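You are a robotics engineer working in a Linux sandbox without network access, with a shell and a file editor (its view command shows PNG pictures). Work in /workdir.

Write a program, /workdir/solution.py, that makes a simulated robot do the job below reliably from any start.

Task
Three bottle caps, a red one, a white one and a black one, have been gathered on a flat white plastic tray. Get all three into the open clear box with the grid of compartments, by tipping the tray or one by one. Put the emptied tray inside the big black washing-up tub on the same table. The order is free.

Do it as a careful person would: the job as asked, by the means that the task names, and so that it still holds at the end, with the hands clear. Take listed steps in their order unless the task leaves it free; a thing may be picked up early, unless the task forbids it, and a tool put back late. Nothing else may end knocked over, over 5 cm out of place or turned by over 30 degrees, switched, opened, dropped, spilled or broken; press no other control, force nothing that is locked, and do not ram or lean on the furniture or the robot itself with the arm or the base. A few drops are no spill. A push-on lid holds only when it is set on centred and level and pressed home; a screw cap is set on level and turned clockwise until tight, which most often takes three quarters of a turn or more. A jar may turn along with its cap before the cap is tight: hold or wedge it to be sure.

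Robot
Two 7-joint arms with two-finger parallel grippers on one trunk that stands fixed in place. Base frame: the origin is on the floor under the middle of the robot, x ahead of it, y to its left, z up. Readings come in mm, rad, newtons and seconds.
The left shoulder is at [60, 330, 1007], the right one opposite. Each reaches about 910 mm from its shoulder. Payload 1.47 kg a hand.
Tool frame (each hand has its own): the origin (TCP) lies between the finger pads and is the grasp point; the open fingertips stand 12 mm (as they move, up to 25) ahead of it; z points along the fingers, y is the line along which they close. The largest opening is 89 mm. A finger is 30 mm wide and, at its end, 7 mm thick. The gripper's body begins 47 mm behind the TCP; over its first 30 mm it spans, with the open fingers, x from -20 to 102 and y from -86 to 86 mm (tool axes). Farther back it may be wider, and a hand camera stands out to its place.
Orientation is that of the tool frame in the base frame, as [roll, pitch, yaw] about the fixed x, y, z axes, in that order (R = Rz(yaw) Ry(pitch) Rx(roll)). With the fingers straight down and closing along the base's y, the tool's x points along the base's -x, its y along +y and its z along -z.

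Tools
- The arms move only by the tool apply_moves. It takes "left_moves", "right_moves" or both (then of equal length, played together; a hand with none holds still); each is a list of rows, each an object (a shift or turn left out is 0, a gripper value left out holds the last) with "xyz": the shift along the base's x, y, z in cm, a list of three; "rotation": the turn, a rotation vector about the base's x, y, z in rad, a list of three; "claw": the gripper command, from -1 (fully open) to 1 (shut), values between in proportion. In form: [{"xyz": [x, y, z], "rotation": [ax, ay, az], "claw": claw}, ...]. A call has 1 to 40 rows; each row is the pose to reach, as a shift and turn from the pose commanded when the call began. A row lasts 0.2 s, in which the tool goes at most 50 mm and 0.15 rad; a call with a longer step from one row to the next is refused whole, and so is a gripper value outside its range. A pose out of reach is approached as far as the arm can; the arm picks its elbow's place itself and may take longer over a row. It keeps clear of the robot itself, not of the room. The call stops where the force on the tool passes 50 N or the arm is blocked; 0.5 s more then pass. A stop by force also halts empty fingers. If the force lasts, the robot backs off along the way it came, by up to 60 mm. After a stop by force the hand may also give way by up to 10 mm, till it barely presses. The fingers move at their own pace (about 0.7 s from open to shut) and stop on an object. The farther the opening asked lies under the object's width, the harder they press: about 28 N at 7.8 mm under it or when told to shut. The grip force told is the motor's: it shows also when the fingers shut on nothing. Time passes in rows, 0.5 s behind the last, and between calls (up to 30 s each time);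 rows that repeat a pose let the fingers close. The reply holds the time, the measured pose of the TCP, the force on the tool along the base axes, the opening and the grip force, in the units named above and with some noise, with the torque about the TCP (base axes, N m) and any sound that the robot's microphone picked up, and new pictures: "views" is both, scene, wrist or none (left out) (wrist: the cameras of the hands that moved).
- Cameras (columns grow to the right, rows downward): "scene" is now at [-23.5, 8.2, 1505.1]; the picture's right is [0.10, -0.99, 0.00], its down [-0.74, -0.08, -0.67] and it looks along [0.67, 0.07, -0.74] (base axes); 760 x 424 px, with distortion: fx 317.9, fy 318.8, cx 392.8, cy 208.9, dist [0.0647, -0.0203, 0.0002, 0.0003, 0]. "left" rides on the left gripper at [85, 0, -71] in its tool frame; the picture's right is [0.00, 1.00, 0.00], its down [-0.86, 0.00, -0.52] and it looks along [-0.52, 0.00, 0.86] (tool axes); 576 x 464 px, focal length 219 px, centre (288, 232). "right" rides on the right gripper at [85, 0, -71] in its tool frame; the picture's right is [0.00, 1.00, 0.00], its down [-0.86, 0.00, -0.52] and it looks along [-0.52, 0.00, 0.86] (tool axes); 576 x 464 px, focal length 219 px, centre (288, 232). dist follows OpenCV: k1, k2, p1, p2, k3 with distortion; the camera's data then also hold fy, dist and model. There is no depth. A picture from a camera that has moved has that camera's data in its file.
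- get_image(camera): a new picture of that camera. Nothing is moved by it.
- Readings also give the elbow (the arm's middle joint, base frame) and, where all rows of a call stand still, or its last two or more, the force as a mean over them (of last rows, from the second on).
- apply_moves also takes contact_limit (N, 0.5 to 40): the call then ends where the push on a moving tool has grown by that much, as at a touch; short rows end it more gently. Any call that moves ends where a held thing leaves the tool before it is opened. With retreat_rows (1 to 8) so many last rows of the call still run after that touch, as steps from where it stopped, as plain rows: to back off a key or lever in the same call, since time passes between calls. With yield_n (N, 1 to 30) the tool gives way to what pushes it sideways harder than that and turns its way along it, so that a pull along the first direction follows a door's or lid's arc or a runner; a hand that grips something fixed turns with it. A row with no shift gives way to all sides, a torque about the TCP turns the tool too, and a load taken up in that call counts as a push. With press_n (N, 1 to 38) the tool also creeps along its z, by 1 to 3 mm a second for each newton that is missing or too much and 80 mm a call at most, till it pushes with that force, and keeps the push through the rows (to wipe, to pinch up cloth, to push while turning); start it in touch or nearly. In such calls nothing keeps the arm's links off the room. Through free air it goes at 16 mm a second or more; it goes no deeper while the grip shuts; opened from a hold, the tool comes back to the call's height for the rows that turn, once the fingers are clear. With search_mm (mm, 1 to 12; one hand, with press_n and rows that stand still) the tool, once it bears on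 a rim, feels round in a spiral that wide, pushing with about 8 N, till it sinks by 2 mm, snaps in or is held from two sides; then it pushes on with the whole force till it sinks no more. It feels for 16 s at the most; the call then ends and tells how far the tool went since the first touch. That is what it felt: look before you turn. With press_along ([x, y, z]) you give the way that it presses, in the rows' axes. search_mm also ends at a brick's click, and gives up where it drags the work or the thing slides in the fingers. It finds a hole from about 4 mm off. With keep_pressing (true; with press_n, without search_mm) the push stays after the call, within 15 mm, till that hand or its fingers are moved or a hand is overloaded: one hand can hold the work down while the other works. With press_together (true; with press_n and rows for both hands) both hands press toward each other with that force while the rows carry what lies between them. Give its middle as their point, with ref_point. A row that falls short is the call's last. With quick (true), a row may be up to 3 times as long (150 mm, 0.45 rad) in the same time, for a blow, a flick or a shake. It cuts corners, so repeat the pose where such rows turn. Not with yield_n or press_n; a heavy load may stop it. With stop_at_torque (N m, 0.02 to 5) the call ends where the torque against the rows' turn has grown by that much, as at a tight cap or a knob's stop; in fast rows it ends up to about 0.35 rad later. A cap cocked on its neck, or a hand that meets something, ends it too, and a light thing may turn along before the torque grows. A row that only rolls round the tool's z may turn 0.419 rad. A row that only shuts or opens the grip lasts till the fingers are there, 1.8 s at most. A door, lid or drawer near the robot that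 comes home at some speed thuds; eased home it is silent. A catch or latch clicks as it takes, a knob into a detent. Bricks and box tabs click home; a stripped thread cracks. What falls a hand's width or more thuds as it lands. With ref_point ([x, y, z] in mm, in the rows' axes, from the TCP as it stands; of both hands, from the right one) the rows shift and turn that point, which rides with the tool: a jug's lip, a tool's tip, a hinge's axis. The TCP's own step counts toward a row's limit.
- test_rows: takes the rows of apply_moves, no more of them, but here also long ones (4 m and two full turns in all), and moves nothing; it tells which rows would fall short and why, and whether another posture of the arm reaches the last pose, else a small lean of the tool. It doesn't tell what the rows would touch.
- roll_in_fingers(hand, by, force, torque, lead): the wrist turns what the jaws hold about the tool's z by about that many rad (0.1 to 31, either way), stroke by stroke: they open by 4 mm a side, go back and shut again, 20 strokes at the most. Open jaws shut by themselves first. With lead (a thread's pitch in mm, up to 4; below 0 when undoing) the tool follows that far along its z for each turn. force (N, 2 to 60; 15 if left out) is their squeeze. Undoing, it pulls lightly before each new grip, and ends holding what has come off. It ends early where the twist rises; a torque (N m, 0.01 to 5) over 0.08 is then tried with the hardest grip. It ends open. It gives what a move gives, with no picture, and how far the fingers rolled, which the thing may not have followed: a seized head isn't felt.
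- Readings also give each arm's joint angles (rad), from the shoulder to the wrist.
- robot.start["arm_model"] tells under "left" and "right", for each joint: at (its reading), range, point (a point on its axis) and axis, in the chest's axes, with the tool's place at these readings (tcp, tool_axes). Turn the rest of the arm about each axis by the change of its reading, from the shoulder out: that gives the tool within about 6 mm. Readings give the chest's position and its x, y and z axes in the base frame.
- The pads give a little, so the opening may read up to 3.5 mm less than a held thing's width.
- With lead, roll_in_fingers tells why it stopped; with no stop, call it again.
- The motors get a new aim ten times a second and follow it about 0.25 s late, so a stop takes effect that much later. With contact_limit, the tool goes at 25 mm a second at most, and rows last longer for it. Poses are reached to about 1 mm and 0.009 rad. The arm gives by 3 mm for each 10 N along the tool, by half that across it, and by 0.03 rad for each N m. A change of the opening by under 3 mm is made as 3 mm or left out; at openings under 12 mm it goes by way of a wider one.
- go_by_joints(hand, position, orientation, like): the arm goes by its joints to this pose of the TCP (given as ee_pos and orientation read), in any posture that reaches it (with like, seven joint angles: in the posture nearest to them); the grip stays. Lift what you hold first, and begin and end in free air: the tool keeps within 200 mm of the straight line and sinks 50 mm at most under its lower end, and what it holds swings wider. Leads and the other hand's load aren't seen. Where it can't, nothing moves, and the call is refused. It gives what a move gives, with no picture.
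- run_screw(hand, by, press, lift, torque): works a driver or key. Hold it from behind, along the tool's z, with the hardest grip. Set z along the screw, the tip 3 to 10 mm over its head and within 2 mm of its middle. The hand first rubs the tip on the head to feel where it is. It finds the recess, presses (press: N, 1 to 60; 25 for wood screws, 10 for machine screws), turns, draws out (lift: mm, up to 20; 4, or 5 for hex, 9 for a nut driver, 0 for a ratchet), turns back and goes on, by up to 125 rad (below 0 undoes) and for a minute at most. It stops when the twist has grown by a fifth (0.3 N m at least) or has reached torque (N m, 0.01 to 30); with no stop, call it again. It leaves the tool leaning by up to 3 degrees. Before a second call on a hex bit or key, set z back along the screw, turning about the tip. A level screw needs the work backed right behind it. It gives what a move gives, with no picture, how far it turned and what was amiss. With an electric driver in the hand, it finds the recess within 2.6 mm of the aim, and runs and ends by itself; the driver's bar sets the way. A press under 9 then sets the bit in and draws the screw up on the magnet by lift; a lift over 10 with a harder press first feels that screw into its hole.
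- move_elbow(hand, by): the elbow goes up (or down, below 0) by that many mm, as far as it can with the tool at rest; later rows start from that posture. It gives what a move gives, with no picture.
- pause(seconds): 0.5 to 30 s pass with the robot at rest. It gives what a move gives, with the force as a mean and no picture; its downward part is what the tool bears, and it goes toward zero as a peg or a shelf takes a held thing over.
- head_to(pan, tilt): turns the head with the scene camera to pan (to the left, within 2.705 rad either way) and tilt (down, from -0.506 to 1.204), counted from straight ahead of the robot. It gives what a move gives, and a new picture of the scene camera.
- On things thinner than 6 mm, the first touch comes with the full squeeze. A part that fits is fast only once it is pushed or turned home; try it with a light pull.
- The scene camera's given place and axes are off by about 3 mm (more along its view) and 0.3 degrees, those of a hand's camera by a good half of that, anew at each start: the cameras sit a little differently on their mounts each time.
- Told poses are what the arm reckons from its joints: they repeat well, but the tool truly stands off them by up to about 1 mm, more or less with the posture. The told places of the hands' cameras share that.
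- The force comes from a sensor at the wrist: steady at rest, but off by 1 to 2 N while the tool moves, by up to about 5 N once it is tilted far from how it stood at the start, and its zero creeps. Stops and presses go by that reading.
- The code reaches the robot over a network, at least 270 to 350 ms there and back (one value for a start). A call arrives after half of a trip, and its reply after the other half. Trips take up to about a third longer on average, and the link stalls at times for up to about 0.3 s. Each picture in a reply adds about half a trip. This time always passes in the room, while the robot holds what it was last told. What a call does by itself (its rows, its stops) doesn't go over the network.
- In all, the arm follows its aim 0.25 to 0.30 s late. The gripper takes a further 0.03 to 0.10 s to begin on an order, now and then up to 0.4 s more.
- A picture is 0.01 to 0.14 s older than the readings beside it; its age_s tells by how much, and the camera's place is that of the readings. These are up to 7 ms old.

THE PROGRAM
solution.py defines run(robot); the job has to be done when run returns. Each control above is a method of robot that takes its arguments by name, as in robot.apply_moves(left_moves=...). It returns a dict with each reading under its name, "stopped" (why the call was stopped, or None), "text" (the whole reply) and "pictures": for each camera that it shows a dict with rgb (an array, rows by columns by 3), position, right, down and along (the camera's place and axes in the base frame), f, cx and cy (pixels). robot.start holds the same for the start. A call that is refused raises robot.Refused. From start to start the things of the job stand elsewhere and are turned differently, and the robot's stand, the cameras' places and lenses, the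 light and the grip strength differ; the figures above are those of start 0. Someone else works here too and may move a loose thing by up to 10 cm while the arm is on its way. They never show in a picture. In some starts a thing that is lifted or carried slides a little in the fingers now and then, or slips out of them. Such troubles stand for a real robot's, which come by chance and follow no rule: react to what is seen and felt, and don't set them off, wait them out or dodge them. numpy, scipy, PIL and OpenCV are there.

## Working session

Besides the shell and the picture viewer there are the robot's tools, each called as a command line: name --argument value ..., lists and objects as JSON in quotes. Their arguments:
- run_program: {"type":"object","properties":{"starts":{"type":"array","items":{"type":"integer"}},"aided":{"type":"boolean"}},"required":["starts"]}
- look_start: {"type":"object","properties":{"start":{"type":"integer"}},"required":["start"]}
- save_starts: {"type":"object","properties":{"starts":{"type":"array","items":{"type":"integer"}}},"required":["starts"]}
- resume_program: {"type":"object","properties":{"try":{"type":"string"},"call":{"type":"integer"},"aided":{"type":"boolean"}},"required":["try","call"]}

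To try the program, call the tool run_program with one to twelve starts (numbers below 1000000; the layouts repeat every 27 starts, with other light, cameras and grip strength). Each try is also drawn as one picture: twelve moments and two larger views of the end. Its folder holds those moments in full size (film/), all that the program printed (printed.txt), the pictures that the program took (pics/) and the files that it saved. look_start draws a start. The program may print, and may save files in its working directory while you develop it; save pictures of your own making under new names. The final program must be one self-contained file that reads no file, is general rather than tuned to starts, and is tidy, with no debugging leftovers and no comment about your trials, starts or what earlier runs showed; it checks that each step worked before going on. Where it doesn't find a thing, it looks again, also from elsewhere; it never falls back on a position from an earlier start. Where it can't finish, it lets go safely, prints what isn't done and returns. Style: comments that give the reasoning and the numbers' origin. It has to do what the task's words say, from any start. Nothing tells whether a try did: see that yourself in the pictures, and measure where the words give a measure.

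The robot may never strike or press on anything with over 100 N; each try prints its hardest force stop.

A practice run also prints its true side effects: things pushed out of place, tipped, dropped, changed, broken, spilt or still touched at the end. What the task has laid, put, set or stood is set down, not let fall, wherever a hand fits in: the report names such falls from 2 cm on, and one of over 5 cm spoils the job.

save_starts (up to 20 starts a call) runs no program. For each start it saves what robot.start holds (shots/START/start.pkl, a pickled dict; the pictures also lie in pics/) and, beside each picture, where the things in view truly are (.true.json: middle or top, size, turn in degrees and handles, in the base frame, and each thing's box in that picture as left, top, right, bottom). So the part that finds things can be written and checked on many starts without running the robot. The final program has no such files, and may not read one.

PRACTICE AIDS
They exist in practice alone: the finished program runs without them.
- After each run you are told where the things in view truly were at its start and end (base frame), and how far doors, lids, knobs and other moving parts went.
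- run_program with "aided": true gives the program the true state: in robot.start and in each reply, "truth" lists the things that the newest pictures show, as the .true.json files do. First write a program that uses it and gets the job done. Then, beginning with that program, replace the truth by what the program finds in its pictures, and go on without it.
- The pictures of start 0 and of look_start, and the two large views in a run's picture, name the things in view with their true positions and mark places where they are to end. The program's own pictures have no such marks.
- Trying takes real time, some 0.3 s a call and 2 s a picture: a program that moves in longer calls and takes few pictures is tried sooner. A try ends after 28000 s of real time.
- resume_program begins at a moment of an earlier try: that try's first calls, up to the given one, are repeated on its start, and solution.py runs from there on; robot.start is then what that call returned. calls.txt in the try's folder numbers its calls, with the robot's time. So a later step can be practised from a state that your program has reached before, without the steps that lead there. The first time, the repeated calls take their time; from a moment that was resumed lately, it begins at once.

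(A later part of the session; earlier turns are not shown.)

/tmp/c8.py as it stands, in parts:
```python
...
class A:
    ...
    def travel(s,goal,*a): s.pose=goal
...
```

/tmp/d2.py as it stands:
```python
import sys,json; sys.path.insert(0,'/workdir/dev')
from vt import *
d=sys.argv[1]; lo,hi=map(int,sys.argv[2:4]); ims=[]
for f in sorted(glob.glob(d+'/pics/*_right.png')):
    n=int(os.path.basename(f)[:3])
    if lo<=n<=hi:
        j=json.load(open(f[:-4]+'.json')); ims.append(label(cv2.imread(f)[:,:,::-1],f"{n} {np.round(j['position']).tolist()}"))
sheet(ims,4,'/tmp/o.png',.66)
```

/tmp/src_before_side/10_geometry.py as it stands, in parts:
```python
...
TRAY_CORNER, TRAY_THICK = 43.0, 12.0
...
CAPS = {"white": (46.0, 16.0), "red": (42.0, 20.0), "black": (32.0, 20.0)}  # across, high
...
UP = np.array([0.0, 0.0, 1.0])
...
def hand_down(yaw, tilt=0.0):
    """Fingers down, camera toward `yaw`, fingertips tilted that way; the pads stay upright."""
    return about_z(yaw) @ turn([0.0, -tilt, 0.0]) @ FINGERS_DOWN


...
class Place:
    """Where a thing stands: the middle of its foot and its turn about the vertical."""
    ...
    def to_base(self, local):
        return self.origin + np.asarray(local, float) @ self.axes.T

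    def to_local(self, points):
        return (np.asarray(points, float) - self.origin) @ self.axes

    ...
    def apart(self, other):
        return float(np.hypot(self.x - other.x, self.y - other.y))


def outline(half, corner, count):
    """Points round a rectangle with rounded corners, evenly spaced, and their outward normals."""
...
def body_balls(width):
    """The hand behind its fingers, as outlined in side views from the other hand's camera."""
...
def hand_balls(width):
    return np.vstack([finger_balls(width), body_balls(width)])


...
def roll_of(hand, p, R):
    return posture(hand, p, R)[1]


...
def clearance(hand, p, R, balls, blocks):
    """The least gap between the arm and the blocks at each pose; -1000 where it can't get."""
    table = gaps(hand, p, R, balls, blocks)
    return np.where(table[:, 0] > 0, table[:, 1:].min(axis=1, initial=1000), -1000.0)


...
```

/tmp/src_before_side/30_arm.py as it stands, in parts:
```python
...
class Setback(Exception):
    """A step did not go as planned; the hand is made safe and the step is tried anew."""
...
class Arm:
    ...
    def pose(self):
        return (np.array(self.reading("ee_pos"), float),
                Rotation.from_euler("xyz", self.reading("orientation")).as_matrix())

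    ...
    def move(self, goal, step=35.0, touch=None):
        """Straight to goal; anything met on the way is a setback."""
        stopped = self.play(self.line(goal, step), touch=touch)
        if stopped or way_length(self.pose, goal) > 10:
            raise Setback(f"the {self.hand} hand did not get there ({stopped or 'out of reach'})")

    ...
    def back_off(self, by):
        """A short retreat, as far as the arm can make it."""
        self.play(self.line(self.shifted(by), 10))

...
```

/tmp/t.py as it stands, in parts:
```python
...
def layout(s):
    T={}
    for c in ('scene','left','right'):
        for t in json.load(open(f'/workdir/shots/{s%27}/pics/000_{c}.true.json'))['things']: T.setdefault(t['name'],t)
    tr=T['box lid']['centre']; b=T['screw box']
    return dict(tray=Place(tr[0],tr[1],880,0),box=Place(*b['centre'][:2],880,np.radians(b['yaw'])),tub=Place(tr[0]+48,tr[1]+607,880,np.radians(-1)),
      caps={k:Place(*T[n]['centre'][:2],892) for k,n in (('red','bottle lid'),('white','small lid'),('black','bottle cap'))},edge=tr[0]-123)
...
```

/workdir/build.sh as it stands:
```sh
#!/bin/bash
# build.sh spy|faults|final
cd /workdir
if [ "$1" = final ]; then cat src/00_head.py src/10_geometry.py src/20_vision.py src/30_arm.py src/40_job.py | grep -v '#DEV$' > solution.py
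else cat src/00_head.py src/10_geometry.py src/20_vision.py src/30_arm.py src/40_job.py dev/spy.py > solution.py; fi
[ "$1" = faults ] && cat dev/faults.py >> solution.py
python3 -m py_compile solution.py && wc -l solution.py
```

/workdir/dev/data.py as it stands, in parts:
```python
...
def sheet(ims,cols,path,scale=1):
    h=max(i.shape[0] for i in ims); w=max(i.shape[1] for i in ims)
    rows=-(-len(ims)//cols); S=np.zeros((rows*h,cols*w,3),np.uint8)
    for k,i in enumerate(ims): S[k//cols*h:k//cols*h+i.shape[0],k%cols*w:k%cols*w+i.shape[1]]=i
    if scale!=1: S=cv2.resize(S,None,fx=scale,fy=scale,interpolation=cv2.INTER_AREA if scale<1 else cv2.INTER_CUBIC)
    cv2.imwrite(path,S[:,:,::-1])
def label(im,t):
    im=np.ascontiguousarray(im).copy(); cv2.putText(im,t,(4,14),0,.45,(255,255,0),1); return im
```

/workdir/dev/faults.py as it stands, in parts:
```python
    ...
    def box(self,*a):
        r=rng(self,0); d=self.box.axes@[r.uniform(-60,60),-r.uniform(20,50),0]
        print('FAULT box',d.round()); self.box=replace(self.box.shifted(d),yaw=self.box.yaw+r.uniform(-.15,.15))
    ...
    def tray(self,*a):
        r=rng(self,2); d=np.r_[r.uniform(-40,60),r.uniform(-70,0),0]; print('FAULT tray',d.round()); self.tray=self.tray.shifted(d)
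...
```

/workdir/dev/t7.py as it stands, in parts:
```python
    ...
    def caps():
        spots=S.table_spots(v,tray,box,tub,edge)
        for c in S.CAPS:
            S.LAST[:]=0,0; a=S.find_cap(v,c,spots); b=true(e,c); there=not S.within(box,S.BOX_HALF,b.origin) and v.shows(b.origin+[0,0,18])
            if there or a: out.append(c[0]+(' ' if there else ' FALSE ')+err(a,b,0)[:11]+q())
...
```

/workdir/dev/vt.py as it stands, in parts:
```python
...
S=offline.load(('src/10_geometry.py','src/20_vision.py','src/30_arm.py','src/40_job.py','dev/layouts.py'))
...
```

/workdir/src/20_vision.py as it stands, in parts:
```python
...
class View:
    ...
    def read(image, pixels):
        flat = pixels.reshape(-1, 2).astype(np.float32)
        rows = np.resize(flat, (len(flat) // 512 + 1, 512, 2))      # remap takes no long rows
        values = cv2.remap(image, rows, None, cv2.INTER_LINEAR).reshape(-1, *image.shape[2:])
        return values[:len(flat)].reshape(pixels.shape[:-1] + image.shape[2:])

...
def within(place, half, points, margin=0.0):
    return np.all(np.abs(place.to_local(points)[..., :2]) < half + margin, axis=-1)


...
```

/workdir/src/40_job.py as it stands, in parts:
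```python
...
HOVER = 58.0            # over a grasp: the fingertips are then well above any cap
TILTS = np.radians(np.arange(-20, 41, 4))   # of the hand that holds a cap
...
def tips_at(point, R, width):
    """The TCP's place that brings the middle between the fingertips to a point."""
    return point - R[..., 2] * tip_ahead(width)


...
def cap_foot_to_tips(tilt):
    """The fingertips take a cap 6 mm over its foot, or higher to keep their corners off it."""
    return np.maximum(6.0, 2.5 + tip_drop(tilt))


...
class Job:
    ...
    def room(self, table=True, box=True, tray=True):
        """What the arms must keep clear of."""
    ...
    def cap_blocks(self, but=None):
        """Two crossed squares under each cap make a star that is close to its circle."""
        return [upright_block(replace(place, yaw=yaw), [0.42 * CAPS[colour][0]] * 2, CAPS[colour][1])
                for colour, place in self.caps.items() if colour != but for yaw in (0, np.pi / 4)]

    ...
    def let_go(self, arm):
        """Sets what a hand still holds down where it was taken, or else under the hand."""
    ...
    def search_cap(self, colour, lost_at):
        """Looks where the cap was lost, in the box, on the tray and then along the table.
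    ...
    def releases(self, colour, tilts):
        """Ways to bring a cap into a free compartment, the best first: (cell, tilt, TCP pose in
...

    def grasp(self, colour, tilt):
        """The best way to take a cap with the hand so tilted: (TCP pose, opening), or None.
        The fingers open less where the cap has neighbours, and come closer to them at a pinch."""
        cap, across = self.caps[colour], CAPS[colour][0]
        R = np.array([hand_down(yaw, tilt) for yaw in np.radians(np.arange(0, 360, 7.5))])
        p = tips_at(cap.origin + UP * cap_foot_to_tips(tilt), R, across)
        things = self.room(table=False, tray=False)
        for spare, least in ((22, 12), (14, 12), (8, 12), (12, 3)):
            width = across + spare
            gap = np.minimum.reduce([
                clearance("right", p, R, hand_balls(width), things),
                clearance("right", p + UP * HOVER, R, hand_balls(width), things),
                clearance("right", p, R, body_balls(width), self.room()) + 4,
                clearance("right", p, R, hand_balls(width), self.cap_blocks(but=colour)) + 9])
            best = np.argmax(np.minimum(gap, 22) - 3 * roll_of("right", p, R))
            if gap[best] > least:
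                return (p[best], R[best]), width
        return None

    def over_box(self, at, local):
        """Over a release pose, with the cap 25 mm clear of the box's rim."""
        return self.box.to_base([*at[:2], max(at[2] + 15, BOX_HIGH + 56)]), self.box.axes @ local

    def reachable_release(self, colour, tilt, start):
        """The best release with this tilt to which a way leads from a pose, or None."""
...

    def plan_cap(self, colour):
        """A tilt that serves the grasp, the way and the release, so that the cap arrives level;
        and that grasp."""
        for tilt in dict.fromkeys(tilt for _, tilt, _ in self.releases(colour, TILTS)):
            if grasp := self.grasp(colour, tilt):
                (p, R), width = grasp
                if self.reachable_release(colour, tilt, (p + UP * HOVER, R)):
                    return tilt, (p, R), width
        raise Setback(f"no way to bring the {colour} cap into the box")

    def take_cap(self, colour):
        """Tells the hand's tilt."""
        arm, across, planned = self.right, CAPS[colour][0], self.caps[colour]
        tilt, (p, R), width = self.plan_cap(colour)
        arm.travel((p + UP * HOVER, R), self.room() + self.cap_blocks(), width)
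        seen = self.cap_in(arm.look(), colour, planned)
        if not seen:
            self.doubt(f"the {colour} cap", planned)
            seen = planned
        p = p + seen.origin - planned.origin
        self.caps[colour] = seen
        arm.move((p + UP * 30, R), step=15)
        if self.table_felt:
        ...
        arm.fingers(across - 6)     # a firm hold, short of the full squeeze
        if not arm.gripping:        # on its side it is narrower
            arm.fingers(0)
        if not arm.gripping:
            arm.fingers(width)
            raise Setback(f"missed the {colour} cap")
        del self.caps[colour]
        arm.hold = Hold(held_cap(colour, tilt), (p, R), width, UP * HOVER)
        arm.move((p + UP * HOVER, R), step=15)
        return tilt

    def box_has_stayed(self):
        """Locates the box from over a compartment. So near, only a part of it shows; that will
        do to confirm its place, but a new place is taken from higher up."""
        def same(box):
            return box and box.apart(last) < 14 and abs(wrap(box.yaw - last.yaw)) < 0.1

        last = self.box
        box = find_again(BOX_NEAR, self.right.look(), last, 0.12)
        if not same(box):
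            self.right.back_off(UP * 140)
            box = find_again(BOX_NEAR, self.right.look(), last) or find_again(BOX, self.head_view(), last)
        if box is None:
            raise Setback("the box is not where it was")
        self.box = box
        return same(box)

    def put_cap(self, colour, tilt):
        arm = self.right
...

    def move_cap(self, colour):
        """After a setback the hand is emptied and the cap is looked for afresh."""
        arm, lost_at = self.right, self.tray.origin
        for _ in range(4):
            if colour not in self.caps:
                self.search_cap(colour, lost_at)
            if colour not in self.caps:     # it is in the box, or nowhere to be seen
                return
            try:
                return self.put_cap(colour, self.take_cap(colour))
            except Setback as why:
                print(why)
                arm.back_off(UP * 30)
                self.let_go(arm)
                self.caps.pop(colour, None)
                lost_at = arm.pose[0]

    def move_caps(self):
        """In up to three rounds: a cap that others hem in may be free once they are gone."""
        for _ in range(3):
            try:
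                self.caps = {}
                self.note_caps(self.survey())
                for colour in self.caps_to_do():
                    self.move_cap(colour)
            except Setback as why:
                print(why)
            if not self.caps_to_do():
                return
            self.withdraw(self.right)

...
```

run_program --starts '[181,182,183,184,185,186,187,188,189,190,191,192]'

```text
start 181: the program ran to its end; ended at 298 s after 137 calls; force stops 0; side effects: none; picture: runs/031_start181/film.png
truly, at the start (base frame, mm): bottle lid middle [676.0, -365.0, 902.0], turned -101.0 degrees; screw box middle [718.0, -180.0, 899.0], turned -166.0 degrees; small lid middle [614.0, -432.0, 900.0], turned -22.0 degrees; bottle cap middle [700.0, -420.0, 902.0], turned -90.0 degrees; box lid middle [660.0, -420.0, 886.0], turned -90.0 degrees; screw box latch middle [741.0, -269.0, 1085.0], turned to 62.0 degrees (shut 0.0, open 100.0); screw box lid middle [741.0, -268.0, 991.0], turned to 96.0 degrees (shut 0.0, open 100.0)
truly, at the end (base frame, mm): bottle lid middle [707.0, -144.0, 895.0], turned 113.0 degrees; screw box middle [718.0, -180.0, 899.0], turned -166.0 degrees; small lid middle [649.0, -153.0, 895.0], turned -6.0 degrees; bottle cap middle [774.0, -137.0, 896.0], turned -66.0 degrees; box lid middle [710.0, 223.0, 890.0], turned 2.0 degrees; wash tub top [710.0, 190.0, 884.0], turned -92.0 degrees; jar lid middle [605.0, 606.0, 928.0], turned -90.0 degrees
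truly, parts that move: screw box latch turns from 0 (shut) to 100 (open) degrees: 62 at the start, 62 to 62 on the way, 62 at the end; screw box lid turns from 0 (shut) to 100 (open) degrees: 96 at the start, 96 to 96 on the way, 96 at the end; left stove knob turns from 0 (shut) to 160 (open) degrees: 0 at the start, 0 to 0 on the way, 0 at the end; right stove knob turns from 0 (shut) to 160 (open) degrees: 0 at the start, 0 to 0 on the way, 0 at the end
Done: the caps are in the box, the tray is in the tub.

start 182: the program ran to its end; ended at 386 s after 178 calls; force stops 0; side effects: none; picture: runs/031_start182/film.png
truly, at the start (base frame, mm): bottle lid middle [599.0, -340.0, 902.0], turned 41.0 degrees; screw box middle [623.0, -37.0, 899.0], turned 75.0 degrees; small lid middle [732.0, -251.0, 900.0], turned -154.0 degrees; bottle cap middle [700.0, -320.0, 902.0], turned -90.0 degrees; box lid middle [660.0, -320.0, 886.0], turned -90.0 degrees; screw box latch middle [534.0, -13.0, 1085.0], turned to 62.0 degrees (shut 0.0, open 100.0); screw box lid middle [536.0, -14.0, 991.0], turned to 96.0 degrees (shut 0.0, open 100.0); washing-up tub middle [708.0, 287.0, 947.0], turned -91.0 degrees
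truly, at the end (base frame, mm): bottle lid middle [660.0, -45.0, 896.0], turned 38.0 degrees; screw box middle [623.0, -38.0, 899.0], turned 75.0 degrees; small lid middle [634.0, -119.0, 893.0], turned -67.0 degrees; box lid middle [704.0, 318.0, 890.0], turned 3.0 degrees; wash tub top [708.0, 287.0, 884.0], turned -91.0 degrees
truly, parts that move: screw box latch turns from 0 (shut) to 100 (open) degrees: 62 at the start, 62 to 62 on the way, 62 at the end; screw box lid turns from 0 (shut) to 100 (open) degrees: 96 at the start, 96 to 96 on the way, 96 at the end; left stove knob turns from 0 (shut) to 160 (open) degrees: 0 at the start, 0 to 0 on the way, 0 at the end; igniter button slides from 0 (shut) to 5 (open) mm: -0 at the start, -0 to -0 on the way, -0 at the end; right stove knob turns from 0 (shut) to 160 (open) degrees: 0 at the start, 0 to 0 on the way, 0 at the end
the right hand did not get there (stopped in row 6 (right hand): the held thing left the tool; the commanded pose is now the measured one)
no way to bring the black cap into the box
no way to bring the black cap into the box
no way to bring the black cap into the box
no way to bring the black cap into the box
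no way to bring the black cap into the box
no way to bring the black cap into the box
no way to bring the black cap into the box
no way to bring the black cap into the box
no way to bring the black cap into the box
no way to bring the black cap into the box
no way to bring the black cap into the box
NOT DONE: the black cap was not seen in the box

start 183: the program ran to its end; ended at 292 s after 138 calls; force stops 0; side effects: none; picture: runs/031_start183/film.png
truly, at the start (base frame, mm): bottle lid middle [657.0, -234.0, 902.0], turned -169.0 degrees; screw box middle [772.0, 31.0, 899.0], turned -165.0 degrees; small lid middle [662.0, -325.0, 900.0], turned -14.0 degrees; bottle cap middle [750.0, -270.0, 902.0], turned -90.0 degrees; box lid middle [710.0, -270.0, 886.0], turned -90.0 degrees
truly, at the end (base frame, mm): bottle lid middle [761.0, 64.0, 896.0], turned -148.0 degrees; screw box middle [772.0, 31.0, 899.0], turned -165.0 degrees; small lid middle [696.0, 47.0, 894.0], turned -9.0 degrees; bottle cap middle [702.0, -42.0, 894.0], turned -11.0 degrees; box lid middle [756.0, 369.0, 890.0], turned 0.0 degrees; wash tub top [760.0, 339.0, 884.0], turned -91.0 degrees
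truly, parts that move: screw box latch turns from 0 (shut) to 100 (open) degrees: 62 at the start, 62 to 62 on the way, 62 at the end; screw box lid turns from 0 (shut) to 100 (open) degrees: 96 at the start, 96 to 96 on the way, 96 at the end; left stove knob turns from 0 (shut) to 160 (open) degrees: 0 at the start, 0 to 0 on the way, 0 at the end; igniter button slides from 0 (shut) to 5 (open) mm: -0 at the start, -0 to -0 on the way, -0 at the end; right stove knob turns from 0 (shut) to 160 (open) degrees: 0 at the start, 0 to 0 on the way, 0 at the end
the white cap is not where it was
the black cap is not seen in its compartment
Done: the caps are in the box, the tray is in the tub.

start 184: the program ran to its end; ended at 332 s after 149 calls; force stops 0; side effects: none; picture: runs/031_start184/film.png
truly, at the start (base frame, mm): bottle lid middle [720.0, -475.0, 902.0], turned 84.0 degrees; screw box middle [784.0, -144.0, 899.0], turned 155.0 degrees; small lid middle [631.0, -445.0, 900.0], turned 121.0 degrees; bottle cap middle [700.0, -420.0, 902.0], turned -90.0 degrees; box lid middle [660.0, -420.0, 886.0], turned -90.0 degrees
truly, at the end (base frame, mm): bottle lid middle [801.0, -115.0, 895.0], turned 142.0 degrees; screw box middle [784.0, -144.0, 899.0], turned 155.0 degrees; small lid middle [728.0, -82.0, 896.0], turned 179.0 degrees; bottle cap middle [704.0, -144.0, 899.0], turned -122.0 degrees; box lid middle [709.0, 222.0, 890.0], turned -1.0 degrees; wash tub top [714.0, 193.0, 884.0], turned -91.0 degrees; jar lid middle [605.0, 606.0, 928.0], turned -90.0 degrees
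truly, parts that move: screw box latch turns from 0 (shut) to 100 (open) degrees: 62 at the start, 62 to 62 on the way, 62 at the end; screw box lid turns from 0 (shut) to 100 (open) degrees: 96 at the start, 96 to 96 on the way, 96 at the end; left stove knob turns from 0 (shut) to 160 (open) degrees: 0 at the start, 0 to 0 on the way, 0 at the end; right stove knob turns from 0 (shut) to 160 (open) degrees: 0 at the start, 0 to 0 on the way, 0 at the end; left wind shield turns from 0 (shut) to 100 (open) degrees: 92 at the start, 92 to 92 on the way, 92 at the end
something is under the fingers
the black cap is not where it was
Done: the caps are in the box, the tray is in the tub.

start 185: the program ran to its end; ended at 267 s after 127 calls; force stops 0; side effects: none; picture: runs/031_start185/film.png
truly, at the start (base frame, mm): bottle lid middle [594.0, -233.0, 902.0], turned 159.0 degrees; screw box middle [678.0, -33.0, 899.0], turned -164.0 degrees; small lid middle [619.0, -318.0, 900.0], turned 112.0 degrees; bottle cap middle [700.0, -270.0, 902.0], turned -90.0 degrees; box lid middle [660.0, -270.0, 886.0], turned -90.0 degrees; screw box latch middle [703.0, -121.0, 1085.0], turned to 62.0 degrees (shut 0.0, open 100.0)
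truly, at the end (base frame, mm): bottle lid middle [666.0, 0.0, 896.0], turned 155.0 degrees; screw box middle [678.0, -33.0, 899.0], turned -164.0 degrees; small lid middle [605.0, -17.0, 893.0], turned 126.0 degrees; bottle cap middle [749.0, 33.0, 896.0], turned -91.0 degrees; box lid middle [706.0, 369.0, 890.0], turned 0.0 degrees; wash tub top [709.0, 339.0, 884.0], turned -91.0 degrees
truly, parts that move: screw box latch turns from 0 (shut) to 100 (open) degrees: 62 at the start, 62 to 62 on the way, 62 at the end; screw box lid turns from 0 (shut) to 100 (open) degrees: 96 at the start, 96 to 96 on the way, 96 at the end; left stove knob turns from 0 (shut) to 160 (open) degrees: 0 at the start, 0 to 0 on the way, 0 at the end; right stove knob turns from 0 (shut) to 160 (open) degrees: 0 at the start, 0 to 0 on the way, 0 at the end
Done: the caps are in the box, the tray is in the tub.

start 186: the program ran to its end; ended at 261 s after 127 calls; force stops 0; side effects: none; picture: runs/031_start186/film.png
truly, at the start (base frame, mm): bottle lid middle [508.0, -202.0, 902.0], turned 54.0 degrees; screw box middle [675.0, -53.0, 899.0], turned 177.0 degrees; small lid middle [500.0, -343.0, 900.0], turned 76.0 degrees; bottle cap middle [600.0, -270.0, 902.0], turned -90.0 degrees; box lid middle [560.0, -270.0, 886.0], turned -90.0 degrees; wash tub top [608.0, 337.0, 884.0], turned -91.0 degrees; screw box latch middle [670.0, -145.0, 1085.0], turned to 62.0 degrees (shut 0.0, open 100.0); screw box lid middle [670.0, -143.0, 991.0], turned to 96.0 degrees (shut 0.0, open 100.0); washing-up tub middle [608.0, 337.0, 947.0], turned -91.0 degrees
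truly, at the end (base frame, mm): bottle lid middle [675.0, -17.0, 899.0], turned 58.0 degrees; screw box middle [675.0, -53.0, 899.0], turned 177.0 degrees; small lid middle [615.0, -9.0, 895.0], turned 71.0 degrees; bottle cap middle [751.0, -23.0, 897.0], turned -104.0 degrees; box lid middle [605.0, 367.0, 890.0], turned 0.0 degrees; wash tub top [609.0, 338.0, 884.0], turned -91.0 degrees; small jar middle [599.0, 613.0, 936.0], turned -80.0 degrees; jar spatula middle [573.0, 587.0, 898.0], turned -66.0 degrees
truly, parts that move: screw box latch turns from 0 (shut) to 100 (open) degrees: 62 at the start, 62 to 62 on the way, 62 at the end; screw box lid turns from 0 (shut) to 100 (open) degrees: 96 at the start, 96 to 96 on the way, 96 at the end; left stove knob turns from 0 (shut) to 160 (open) degrees: 0 at the start, 0 to 0 on the way, 0 at the end; igniter button slides from 0 (shut) to 5 (open) mm: -0 at the start, -0 to -0 on the way, -0 at the end; right stove knob turns from 0 (shut) to 160 (open) degrees: 0 at the start, 0 to 0 on the way, 0 at the end; left wind shield turns from 0 (shut) to 100 (open) degrees: 92 at the start, 92 to 92 on the way, 92 at the end
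Done: the caps are in the box, the tray is in the tub.

start 187: the program ran to its end; ended at 225 s after 107 calls; force stops 0; side effects: none; picture: runs/031_start187/film.png
truly, at the start (base frame, mm): bottle lid middle [601.0, -259.0, 902.0], turned 83.0 degrees; screw box middle [775.0, -34.0, 899.0], turned -102.0 degrees; small lid middle [738.0, -388.0, 900.0], turned 90.0 degrees; bottle cap middle [700.0, -320.0, 902.0], turned -90.0 degrees; box lid middle [660.0, -320.0, 886.0], turned -90.0 degrees; washing-up tub middle [708.0, 287.0, 947.0], turned -91.0 degrees; screw box latch middle [864.0, -53.0, 1085.0], turned to 62.0 degrees (shut 0.0, open 100.0)
truly, at the end (base frame, mm): bottle lid middle [741.0, -26.0, 896.0], turned 81.0 degrees; screw box middle [775.0, -37.0, 899.0], turned -102.0 degrees; small lid middle [728.0, -97.0, 894.0], turned 116.0 degrees; bottle cap middle [763.0, 23.0, 897.0], turned -72.0 degrees; box lid middle [709.0, 322.0, 890.0], turned 3.0 degrees; wash tub top [708.0, 288.0, 884.0], turned -91.0 degrees
truly, parts that move: screw box latch turns from 0 (shut) to 100 (open) degrees: 62 at the start, 62 to 62 on the way, 62 at the end; screw box lid turns from 0 (shut) to 100 (open) degrees: 96 at the start, 96 to 96 on the way, 96 at the end; left stove knob turns from 0 (shut) to 160 (open) degrees: 0 at the start, 0 to 0 on the way, 0 at the end; igniter button slides from 0 (shut) to 5 (open) mm: -0 at the start, -0 to -0 on the way, -0 at the end; right stove knob turns from 0 (shut) to 160 (open) degrees: 0 at the start, 0 to 0 on the way, 0 at the end
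Done: the caps are in the box, the tray is in the tub.

start 188: the program ran to its end; ended at 280 s after 126 calls; force stops 0; side effects: none; picture: runs/031_start188/film.png
truly, at the start (base frame, mm): bottle lid middle [588.0, -294.0, 902.0], turned -143.0 degrees; screw box middle [740.0, -72.0, 899.0], turned 156.0 degrees; small lid middle [597.0, -376.0, 900.0], turned -53.0 degrees; bottle cap middle [700.0, -320.0, 902.0], turned -90.0 degrees; box lid middle [660.0, -320.0, 886.0], turned -90.0 degrees; screw box latch middle [703.0, -156.0, 1085.0], turned to 62.0 degrees (shut 0.0, open 100.0); screw box lid middle [703.0, -155.0, 991.0], turned to 96.0 degrees (shut 0.0, open 100.0)
truly, at the end (base frame, mm): bottle lid middle [753.0, -39.0, 897.0], turned -135.0 degrees; screw box middle [739.0, -72.0, 899.0], turned 156.0 degrees; small lid middle [689.0, -10.0, 894.0], turned -1.0 degrees; bottle cap middle [808.0, -70.0, 896.0], turned -91.0 degrees; box lid middle [708.0, 320.0, 890.0], turned 3.0 degrees; wash tub top [708.0, 287.0, 884.0], turned -91.0 degrees
truly, parts that move: screw box latch turns from 0 (shut) to 100 (open) degrees: 62 at the start, 62 to 62 on the way, 62 at the end; screw box lid turns from 0 (shut) to 100 (open) degrees: 96 at the start, 96 to 96 on the way, 96 at the end; left stove knob turns from 0 (shut) to 160 (open) degrees: 0 at the start, 0 to 0 on the way, 0 at the end; igniter button slides from 0 (shut) to 5 (open) mm: -0 at the start, -0 to -0 on the way, -0 at the end; right stove knob turns from 0 (shut) to 160 (open) degrees: 0 at the start, 0 to 0 on the way, 0 at the end; left wind shield turns from 0 (shut) to 100 (open) degrees: 92 at the start, 92 to 92 on the way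, 92 at the end; coffee pot lid turns from 0 (shut) to 105 (open) degrees: -0 at the start, -0 to -0 on the way, -0 at the end
Done: the caps are in the box, the tray is in the tub.

start 189: the program ran to its end; ended at 245 s after 115 calls; force stops 0; side effects: none; picture: runs/031_start189/film.png
truly, at the start (base frame, mm): bottle lid middle [547.0, -302.0, 902.0], turned 88.0 degrees; screw box middle [740.0, -40.0, 899.0], turned 6.0 degrees; small lid middle [659.0, -204.0, 900.0], turned 162.0 degrees; bottle cap middle [650.0, -270.0, 902.0], turned -90.0 degrees; box lid middle [610.0, -270.0, 886.0], turned -90.0 degrees; screw box latch middle [731.0, 51.0, 1085.0], turned to 62.0 degrees (shut 0.0, open 100.0); screw box lid middle [731.0, 50.0, 991.0], turned to 96.0 degrees (shut 0.0, open 100.0); washing-up tub middle [658.0, 337.0, 947.0], turned -91.0 degrees
truly, at the end (base frame, mm): bottle lid middle [745.0, -73.0, 895.0], turned 76.0 degrees; screw box middle [740.0, -40.0, 899.0], turned 6.0 degrees; small lid middle [673.0, -79.0, 893.0], turned 126.0 degrees; bottle cap middle [668.0, -12.0, 894.0], turned -136.0 degrees; box lid middle [657.0, 369.0, 890.0], turned 1.0 degrees; wash tub top [659.0, 338.0, 884.0], turned -91.0 degrees
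truly, parts that move: screw box latch turns from 0 (shut) to 100 (open) degrees: 62 at the start, 62 to 62 on the way, 62 at the end; screw box lid turns from 0 (shut) to 100 (open) degrees: 96 at the start, 96 to 96 on the way, 96 at the end; left stove knob turns from 0 (shut) to 160 (open) degrees: 0 at the start, 0 to 0 on the way, 0 at the end; igniter button slides from 0 (shut) to 5 (open) mm: -0 at the start, -0 to -0 on the way, -0 at the end; left wind shield turns from 0 (shut) to 100 (open) degrees: 92 at the start, 92 to 92 on the way, 92 at the end; right stove knob turns from 0 (shut) to 160 (open) degrees: 0 at the start, 0 to 0 on the way, 0 at the end
the black cap is not seen in its compartment
Done: the caps are in the box, the tray is in the tub.

start 190: the program ran to its end; ended at 244 s after 123 calls; force stops 0; side effects: none; picture: runs/031_start190/film.png
truly, at the start (base frame, mm): bottle lid middle [556.0, -192.0, 902.0], turned -88.0 degrees; screw box middle [620.0, 44.0, 899.0], turned 51.0 degrees; small lid middle [540.0, -283.0, 900.0], turned 91.0 degrees; bottle cap middle [650.0, -220.0, 902.0], turned -90.0 degrees; box lid middle [610.0, -220.0, 886.0], turned -90.0 degrees; wash tub top [658.0, 387.0, 884.0], turned -91.0 degrees; screw box latch middle [549.0, 102.0, 1085.0], turned to 62.0 degrees (shut 0.0, open 100.0); screw box lid middle [550.0, 101.0, 991.0], turned to 96.0 degrees (shut 0.0, open 100.0)
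truly, at the end (base frame, mm): bottle lid middle [649.0, 23.0, 895.0], turned -71.0 degrees; screw box middle [620.0, 44.0, 899.0], turned 51.0 degrees; small lid middle [601.0, -33.0, 892.0], turned 122.0 degrees; bottle cap middle [682.0, 79.0, 897.0], turned -64.0 degrees; box lid middle [654.0, 418.0, 890.0], turned 0.0 degrees; wash tub top [658.0, 387.0, 884.0], turned -91.0 degrees
truly, parts that move: screw box latch turns from 0 (shut) to 100 (open) degrees: 62 at the start, 62 to 62 on the way, 62 at the end; screw box lid turns from 0 (shut) to 100 (open) degrees: 96 at the start, 96 to 96 on the way, 96 at the end; left stove knob turns from 0 (shut) to 160 (open) degrees: 0 at the start, 0 to 0 on the way, 0 at the end; igniter button slides from 0 (shut) to 5 (open) mm: -0 at the start, -0 to -0 on the way, -0 at the end; right stove knob turns from 0 (shut) to 160 (open) degrees: 0 at the start, 0 to 0 on the way, 0 at the end
the white cap is not where it was
Done: the caps are in the box, the tray is in the tub.

start 191: the program ran to its end; ended at 246 s after 117 calls; force stops 0; side effects: none; picture: runs/031_start191/film.png
truly, at the start (base frame, mm): bottle lid middle [543.0, -222.0, 902.0], turned -81.0 degrees; screw box middle [655.0, -4.0, 899.0], turned -89.0 degrees; small lid middle [593.0, -345.0, 900.0], turned 88.0 degrees; bottle cap middle [650.0, -270.0, 902.0], turned -90.0 degrees; box lid middle [610.0, -270.0, 886.0], turned -90.0 degrees; screw box latch middle [747.0, -2.0, 1085.0], turned to 62.0 degrees (shut 0.0, open 100.0); wood screw middle [629.0, -78.0, 887.0], turned -21.0 degrees; screw box lid middle [745.0, -2.0, 991.0], turned to 96.0 degrees (shut 0.0, open 100.0); washing-up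 tub middle [658.0, 337.0, 947.0], turned -91.0 degrees
truly, at the end (base frame, mm): bottle lid middle [616.0, -66.0, 896.0], turned -7.0 degrees; screw box middle [655.0, -4.0, 899.0], turned -89.0 degrees; small lid middle [621.0, -5.0, 894.0], turned 173.0 degrees; bottle cap middle [628.0, 60.0, 896.0], turned -71.0 degrees; box lid middle [654.0, 367.0, 890.0], turned 0.0 degrees; wash tub top [658.0, 337.0, 884.0], turned -91.0 degrees
truly, parts that move: screw box latch turns from 0 (shut) to 100 (open) degrees: 62 at the start, 62 to 62 on the way, 62 at the end; screw box lid turns from 0 (shut) to 100 (open) degrees: 96 at the start, 96 to 96 on the way, 96 at the end; left stove knob turns from 0 (shut) to 160 (open) degrees: 0 at the start, 0 to 0 on the way, 0 at the end; igniter button slides from 0 (shut) to 5 (open) mm: -0 at the start, -0 to -0 on the way, -0 at the end; right stove knob turns from 0 (shut) to 160 (open) degrees: 0 at the start, 0 to 0 on the way, 0 at the end
the black cap is not seen in its compartment
Done: the caps are in the box, the tray is in the tub.

start 192: the program ran to its end; ended at 226 s after 107 calls; force stops 0; side effects: none; picture: runs/031_start192/film.png
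truly, at the start (base frame, mm): bottle lid middle [583.0, -207.0, 902.0], turned 57.0 degrees; screw box middle [699.0, 6.0, 899.0], turned -90.0 degrees; small lid middle [559.0, -304.0, 900.0], turned -43.0 degrees; bottle cap middle [650.0, -270.0, 902.0], turned -90.0 degrees; box lid middle [610.0, -270.0, 886.0], turned -90.0 degrees; screw box latch middle [791.0, 7.0, 1085.0], turned to 62.0 degrees (shut 0.0, open 100.0)
truly, at the end (base frame, mm): bottle lid middle [664.0, 1.0, 898.0], turned 93.0 degrees; screw box middle [699.0, 6.0, 899.0], turned -90.0 degrees; small lid middle [661.0, -57.0, 895.0], turned 39.0 degrees; bottle cap middle [650.0, 88.0, 896.0], turned -140.0 degrees; box lid middle [658.0, 370.0, 890.0], turned 0.0 degrees; wash tub top [661.0, 340.0, 884.0], turned -91.0 degrees
truly, parts that move: screw box latch turns from 0 (shut) to 100 (open) degrees: 62 at the start, 62 to 62 on the way, 62 at the end; screw box lid turns from 0 (shut) to 100 (open) degrees: 96 at the start, 96 to 96 on the way, 96 at the end; left stove knob turns from 0 (shut) to 160 (open) degrees: 0 at the start, 0 to 0 on the way, 0 at the end; igniter button slides from 0 (shut) to 5 (open) mm: -0 at the start, -0 to -0 on the way, -0 at the end; right stove knob turns from 0 (shut) to 160 (open) degrees: 0 at the start, 0 to 0 on the way, 0 at the end
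Done: the caps are in the box, the tray is in the tub.
```

```bash
cd /workdir; ls runs/031_start182/pics | grep png | tr '\n' ' '; python3 /tmp/d2.py runs/031_start182 58 135
```

```text
000_left.png 000_right.png 000_scene.png 005_scene.png 009_right.png 015_right.png 020_right.png 028_right.png 034_right.png 039_right.png 043_right.png 051_right.png 057_right.png 063_right.png 066_right.png 077_right.png 082_right.png 087_right.png 092_right.png 096_right.png 102_scene.png 106_right.png 110_right.png 115_right.png 118_right.png 122_right.png 127_right.png 132_scene.png 136_right.png 140_right.png 145_right.png 148_right.png 152_right.png 156_right.png 162_scene.png 165_right.png 173_scene.png 179_right.png 187_scene.png 189_scene.png 198_scene.png 209_left.png 
```

View /tmp/o.png

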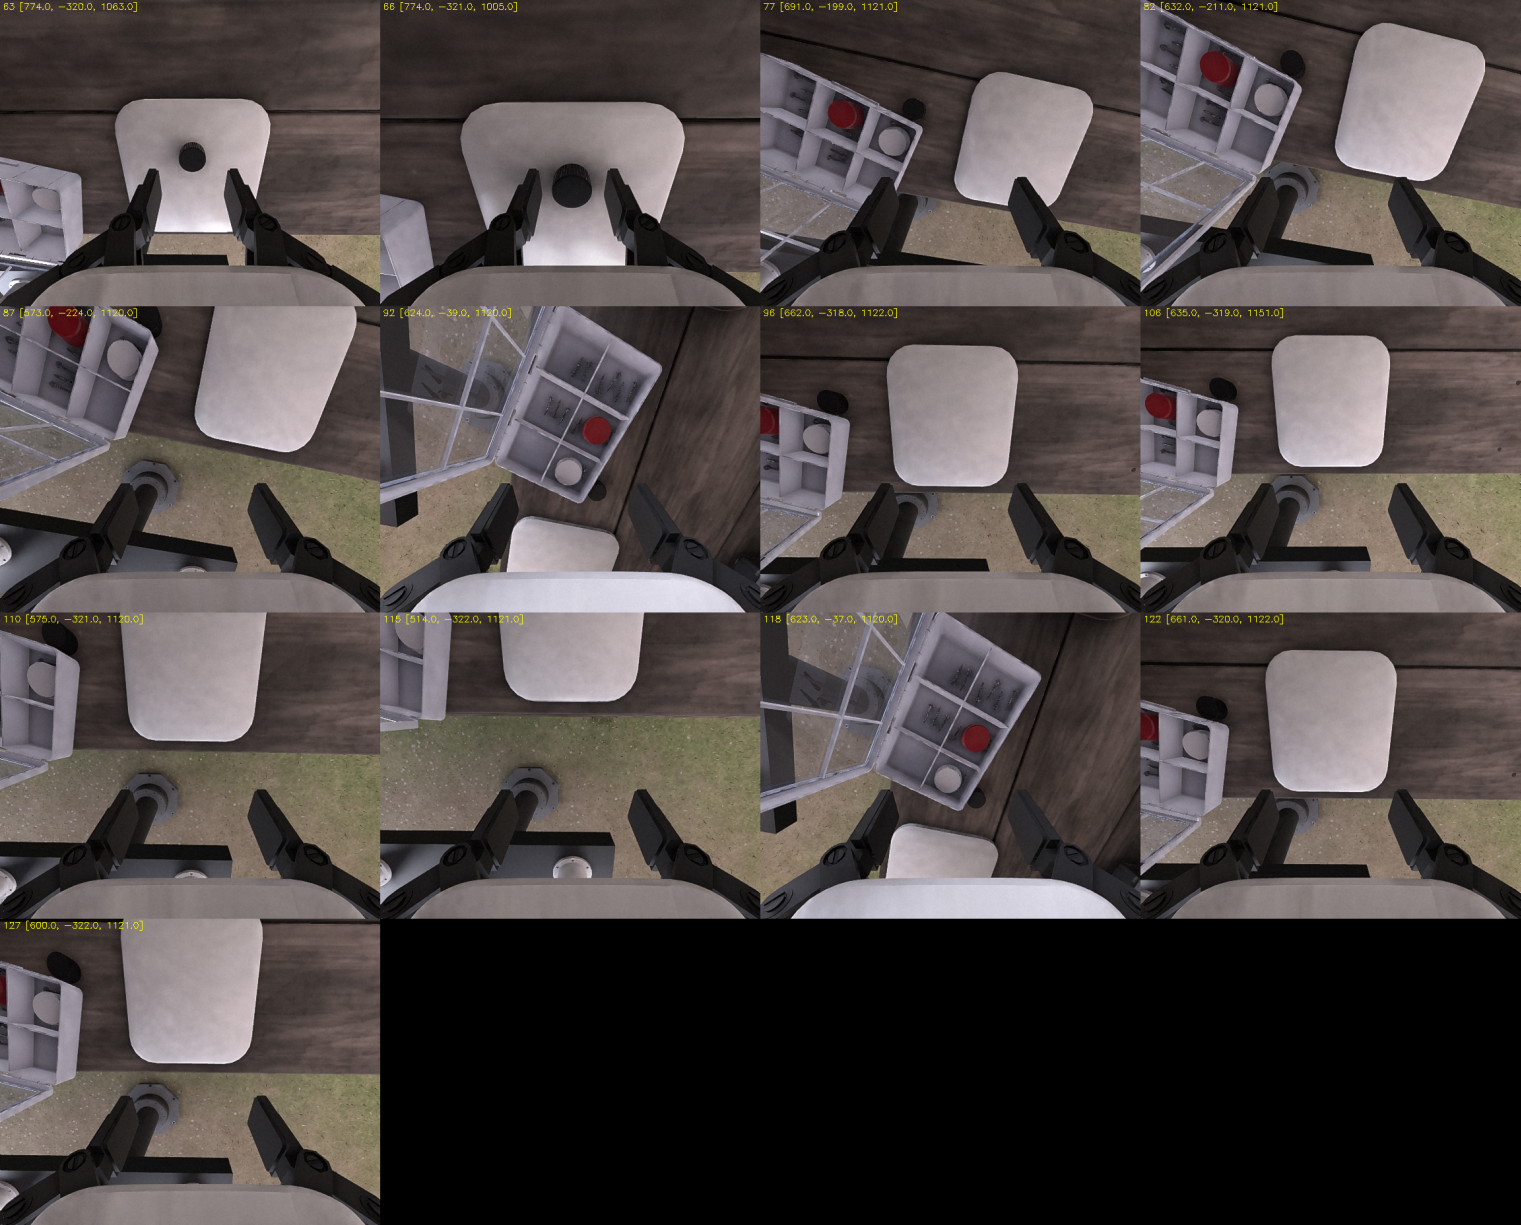

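```bash
cd /workdir; grep -l "left the tool\|lost its load" runs/0{18,19,20,23,24,26,27,31}_*/printed.txt | tr '\n' ' '; echo; ls -d runs/0{18,19,20,23,24,26,27,31}_* | wc -l; cat > /tmp/e6.py <<'E'
import sys; sys.path.insert(0,'/tmp')
from e1 import *
ims=[]
for d,ks in (('031_start183',None),('031_start189',None),('031_start191',None)):
    fs=sorted(glob.glob('runs/'+d+'/pics/*_right.png'))
    for f in fs[-6:-2]: ims.append(label(cv2.imread(f)[:,:,::-1],d[-3:]+' '+os.path.basename(f)))
sheet(ims,4,'/tmp/o.png',.66)
E
python3 /tmp/e6.py
```

```text
runs/019_start122/printed.txt runs/019_start124/printed.txt runs/019_start129/printed.txt runs/019_start130/printed.txt runs/020_start202/printed.txt runs/023_start137/printed.txt runs/023_start141/printed.txt runs/024_start149/printed.txt runs/024_start150/printed.txt runs/024_start152/printed.txt runs/024_start154/printed.txt runs/026_start160/printed.txt runs/027_start173/printed.txt runs/027_start179/printed.txt runs/031_start182/printed.txt 
92
```

View /tmp/o.png

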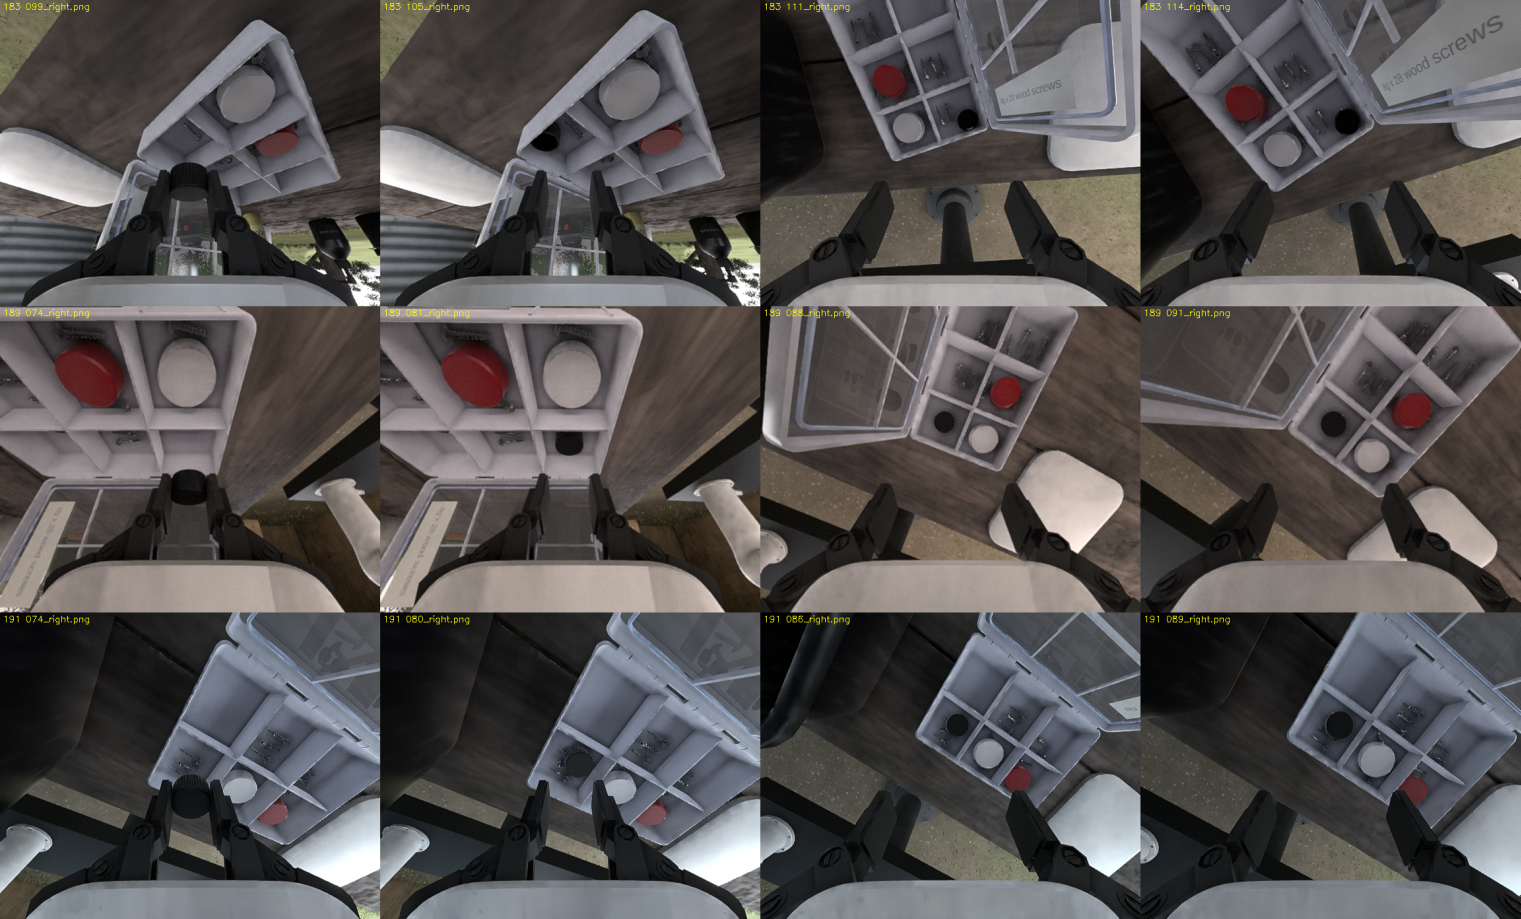

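```bash
cd /workdir; python3 - <<'E'
p='src/40_job.py'; s=open(p).read()
def rep(old,new):
    global s
    assert s.count(old)==1,old
    s=s.replace(old,new)
rep(s[s.index('    def grasp(self'):s.index('    def over_box')],'''    def grasp(self, colour, cap, tilt, aside=0.0):
        """The best way to take a cap at a place with the hand so tilted: (TCP pose, opening), or
        None. The fingers open less where the cap has neighbours, and come closer to them at a
        pinch. `aside` shifts the fingers along their width, off the cap's middle."""
        across = CAPS[colour][0]
        R = np.array([hand_down(yaw, tilt) for yaw in np.radians(np.arange(0, 360, 7.5))])
        p = tips_at(cap.origin + UP * cap_foot_to_tips(tilt) + aside * np.cross(UP, R[:, :, 1]), R, across)
        things = self.room(table=False, tray=cap.z < self.table_z + TRAY_THICK / 2)
        for spare, least in ((22, 12), (14, 12), (8, 12), (12, 3)):
            width = across + spare
            gap = np.minimum.reduce([
                clearance("right", p, R, hand_balls(width), things),
                clearance("right", p + UP * HOVER, R, hand_balls(width), things),
                clearance("right", p, R, body_balls(width), self.room()) + 4,
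                clearance("right", p, R, hand_balls(width), self.cap_blocks(but=colour)) + 9])
            best = np.argmax(np.minimum(gap, 22) - 3 * roll_of("right", p, R) - 99 * (gap <= least))
            if gap[best] > least:
                return (p[best], R[best]), width
        return None

''')
rep(s[s.index('    def plan_cap(self'):s.index('        arm.travel((p + UP * HOVER, R), self.room() + self.cap_blocks(), width)')],'''    def plan_cap(self, colour, cap):
        """For a cap at a place, a tilt that serves the grasp, the way and the release, so that
        it arrives level; and that grasp. None if there is no such tilt."""
        for tilt in dict.fromkeys(tilt for _, tilt, _ in self.releases(colour, TILTS)):
            if grasp := self.grasp(colour, cap, tilt):
                (p, R), _ = grasp
                if self.reachable_release(colour, tilt, (p + UP * HOVER, R)):
                    return tilt, grasp
        return None

    def take_cap(self, colour, tilt, grasp):
        arm, across, planned = self.right, CAPS[colour][0], self.caps[colour]
        (p, R), width = grasp
''')
rep('''        arm.move((p + UP * HOVER, R), step=15)
        return tilt
''','''        arm.move((p + UP * HOVER, R), step=15)

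    def free_cap(self, colour):
        """A cap that has rolled up to the box may leave no room for a grasp that also serves
        the release. It is then taken in any way there is and set on the freest part of the tray.
        Shifted by 9 mm, the fingers pass a wall that the smallest cap touches, and still have
        6 mm of pad beyond its middle; that takes a nearly upright hand."""
        others = [self.box] + [place for other, place in self.caps.items() if other != colour]
        spots = [Place(*self.tray.to_base([u, v, TRAY_THICK])) for u, v in product((-45, 0, 45), repeat=2)]
        spot = max(spots, key=lambda spot: min(spot.apart(other) for other in others))
        ways = [(tilt, aside) for aside in (0, 9, -9) for tilt in sorted(TILTS, key=abs)
                if not aside or abs(tilt) < 0.25]
        for tilt, aside in ways if self.plan_cap(colour, spot) else ():
            take, leave = (self.grasp(colour, place, tilt, aside) for place in (self.caps[colour], spot))
            if take and leave:
                self.take_cap(colour, tilt, take)
                self.right.hold = replace(self.right.hold, pose=leave[0], opening=leave[1])
                return self.let_go(self.right)
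        raise Setback(f"no way to bring the {colour} cap into the box")
''')
rep(s[s.index('    def move_cap(self'):s.index('    def move_caps(self')],'''    def move_cap(self, colour):
        """After a setback the hand is emptied and the cap is looked for afresh."""
        arm, lost_at = self.right, self.tray.origin
        for _ in range(5):
            if colour not in self.caps:
                self.search_cap(colour, lost_at)
            if colour not in self.caps:     # it is in the box, or nowhere to be seen
                return
            lost_at = self.caps[colour].origin
            try:
                if plan := self.plan_cap(colour, self.caps[colour]):
                    self.take_cap(colour, *plan)
                    return self.put_cap(colour, plan[0])
                self.free_cap(colour)
            except Setback as why:
                print(why)
                arm.back_off(UP * 30)
                self.let_go(arm)
            if self.caps.pop(colour, None) is None:     # the hand has had it
                lost_at = arm.pose[0]

''')
open(p,'w').write(s)
E
./build.sh final
cat > /tmp/e7.py <<'E'
# coverage: caps touching the box or the tray's edge, in all layouts
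import sys; sys.path.insert(0,'/workdir/dev')
from vt import *
import collections
from multiprocessing import Pool
def one(k):
    L=S.layout(k); j=S.Job.__new__(S.Job); j.caps={}; j.cell_of={}; j.tray,j.box,j.tub=L['tray'],L['box'],L['tub']; j.edge=S.Place(L['edge'],0,880); j.table_z=880.
    out=[]
    for c in ('black','white'):
        r=S.CAPS[c][0]/2
        for name,pl,half,corner in (('box',j.box,S.BOX_HALF,8),('tray',j.tray,S.TRAY_HALF,43)):
            for q in pl.to_base(S.outline(half+r,corner+r,12)[0]):
                if j.edge.to_local(q)[0]<r or (name=='box' and S.within(j.tray,S.TRAY_HALF,q,r)) or (name=='tray' and S.within(j.box,S.BOX_HALF,q,r)) or S.within(j.tub,S.TUB_HALF,q): continue
                cap=S.Place(*q); j.caps={c:cap}
                tilts=list(dict.fromkeys(t for _,t,_ in j.releases(c,S.TILTS))) if (c,) not in j.__dict__ else j.__dict__[(c,)]
                j.__dict__[(c,)]=tilts
                if any(j.grasp(c,cap,t) for t in tilts): kind='direct'
                elif any(j.grasp(c,cap,t,a) for a in (0,9,-9) for t in S.TILTS if not a or abs(t)<.25): kind='free'
                else: kind='none'
                side=''
                if name=='box': side='lid' if j.box.to_local(q)[1]>70 else 'open'
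                out.append((c,name,side,kind,k,q[:2].round().tolist()))
    return out
R=[r for rs in Pool(2).map(one,range(27)) for r in rs]
for k,v in sorted(collections.Counter(r[:4] for r in R).items()): print(k,v)
print([r[4:] for r in R if r[0]=='black' and r[3]=='none' and r[2]!='lid'])
E
time python3 /tmp/e7.py
```

```text
1564 solution.py
Still running in the background as job /tmp/bash_jobs.1000/7d149f0dbdf4 (pid 11475).
```

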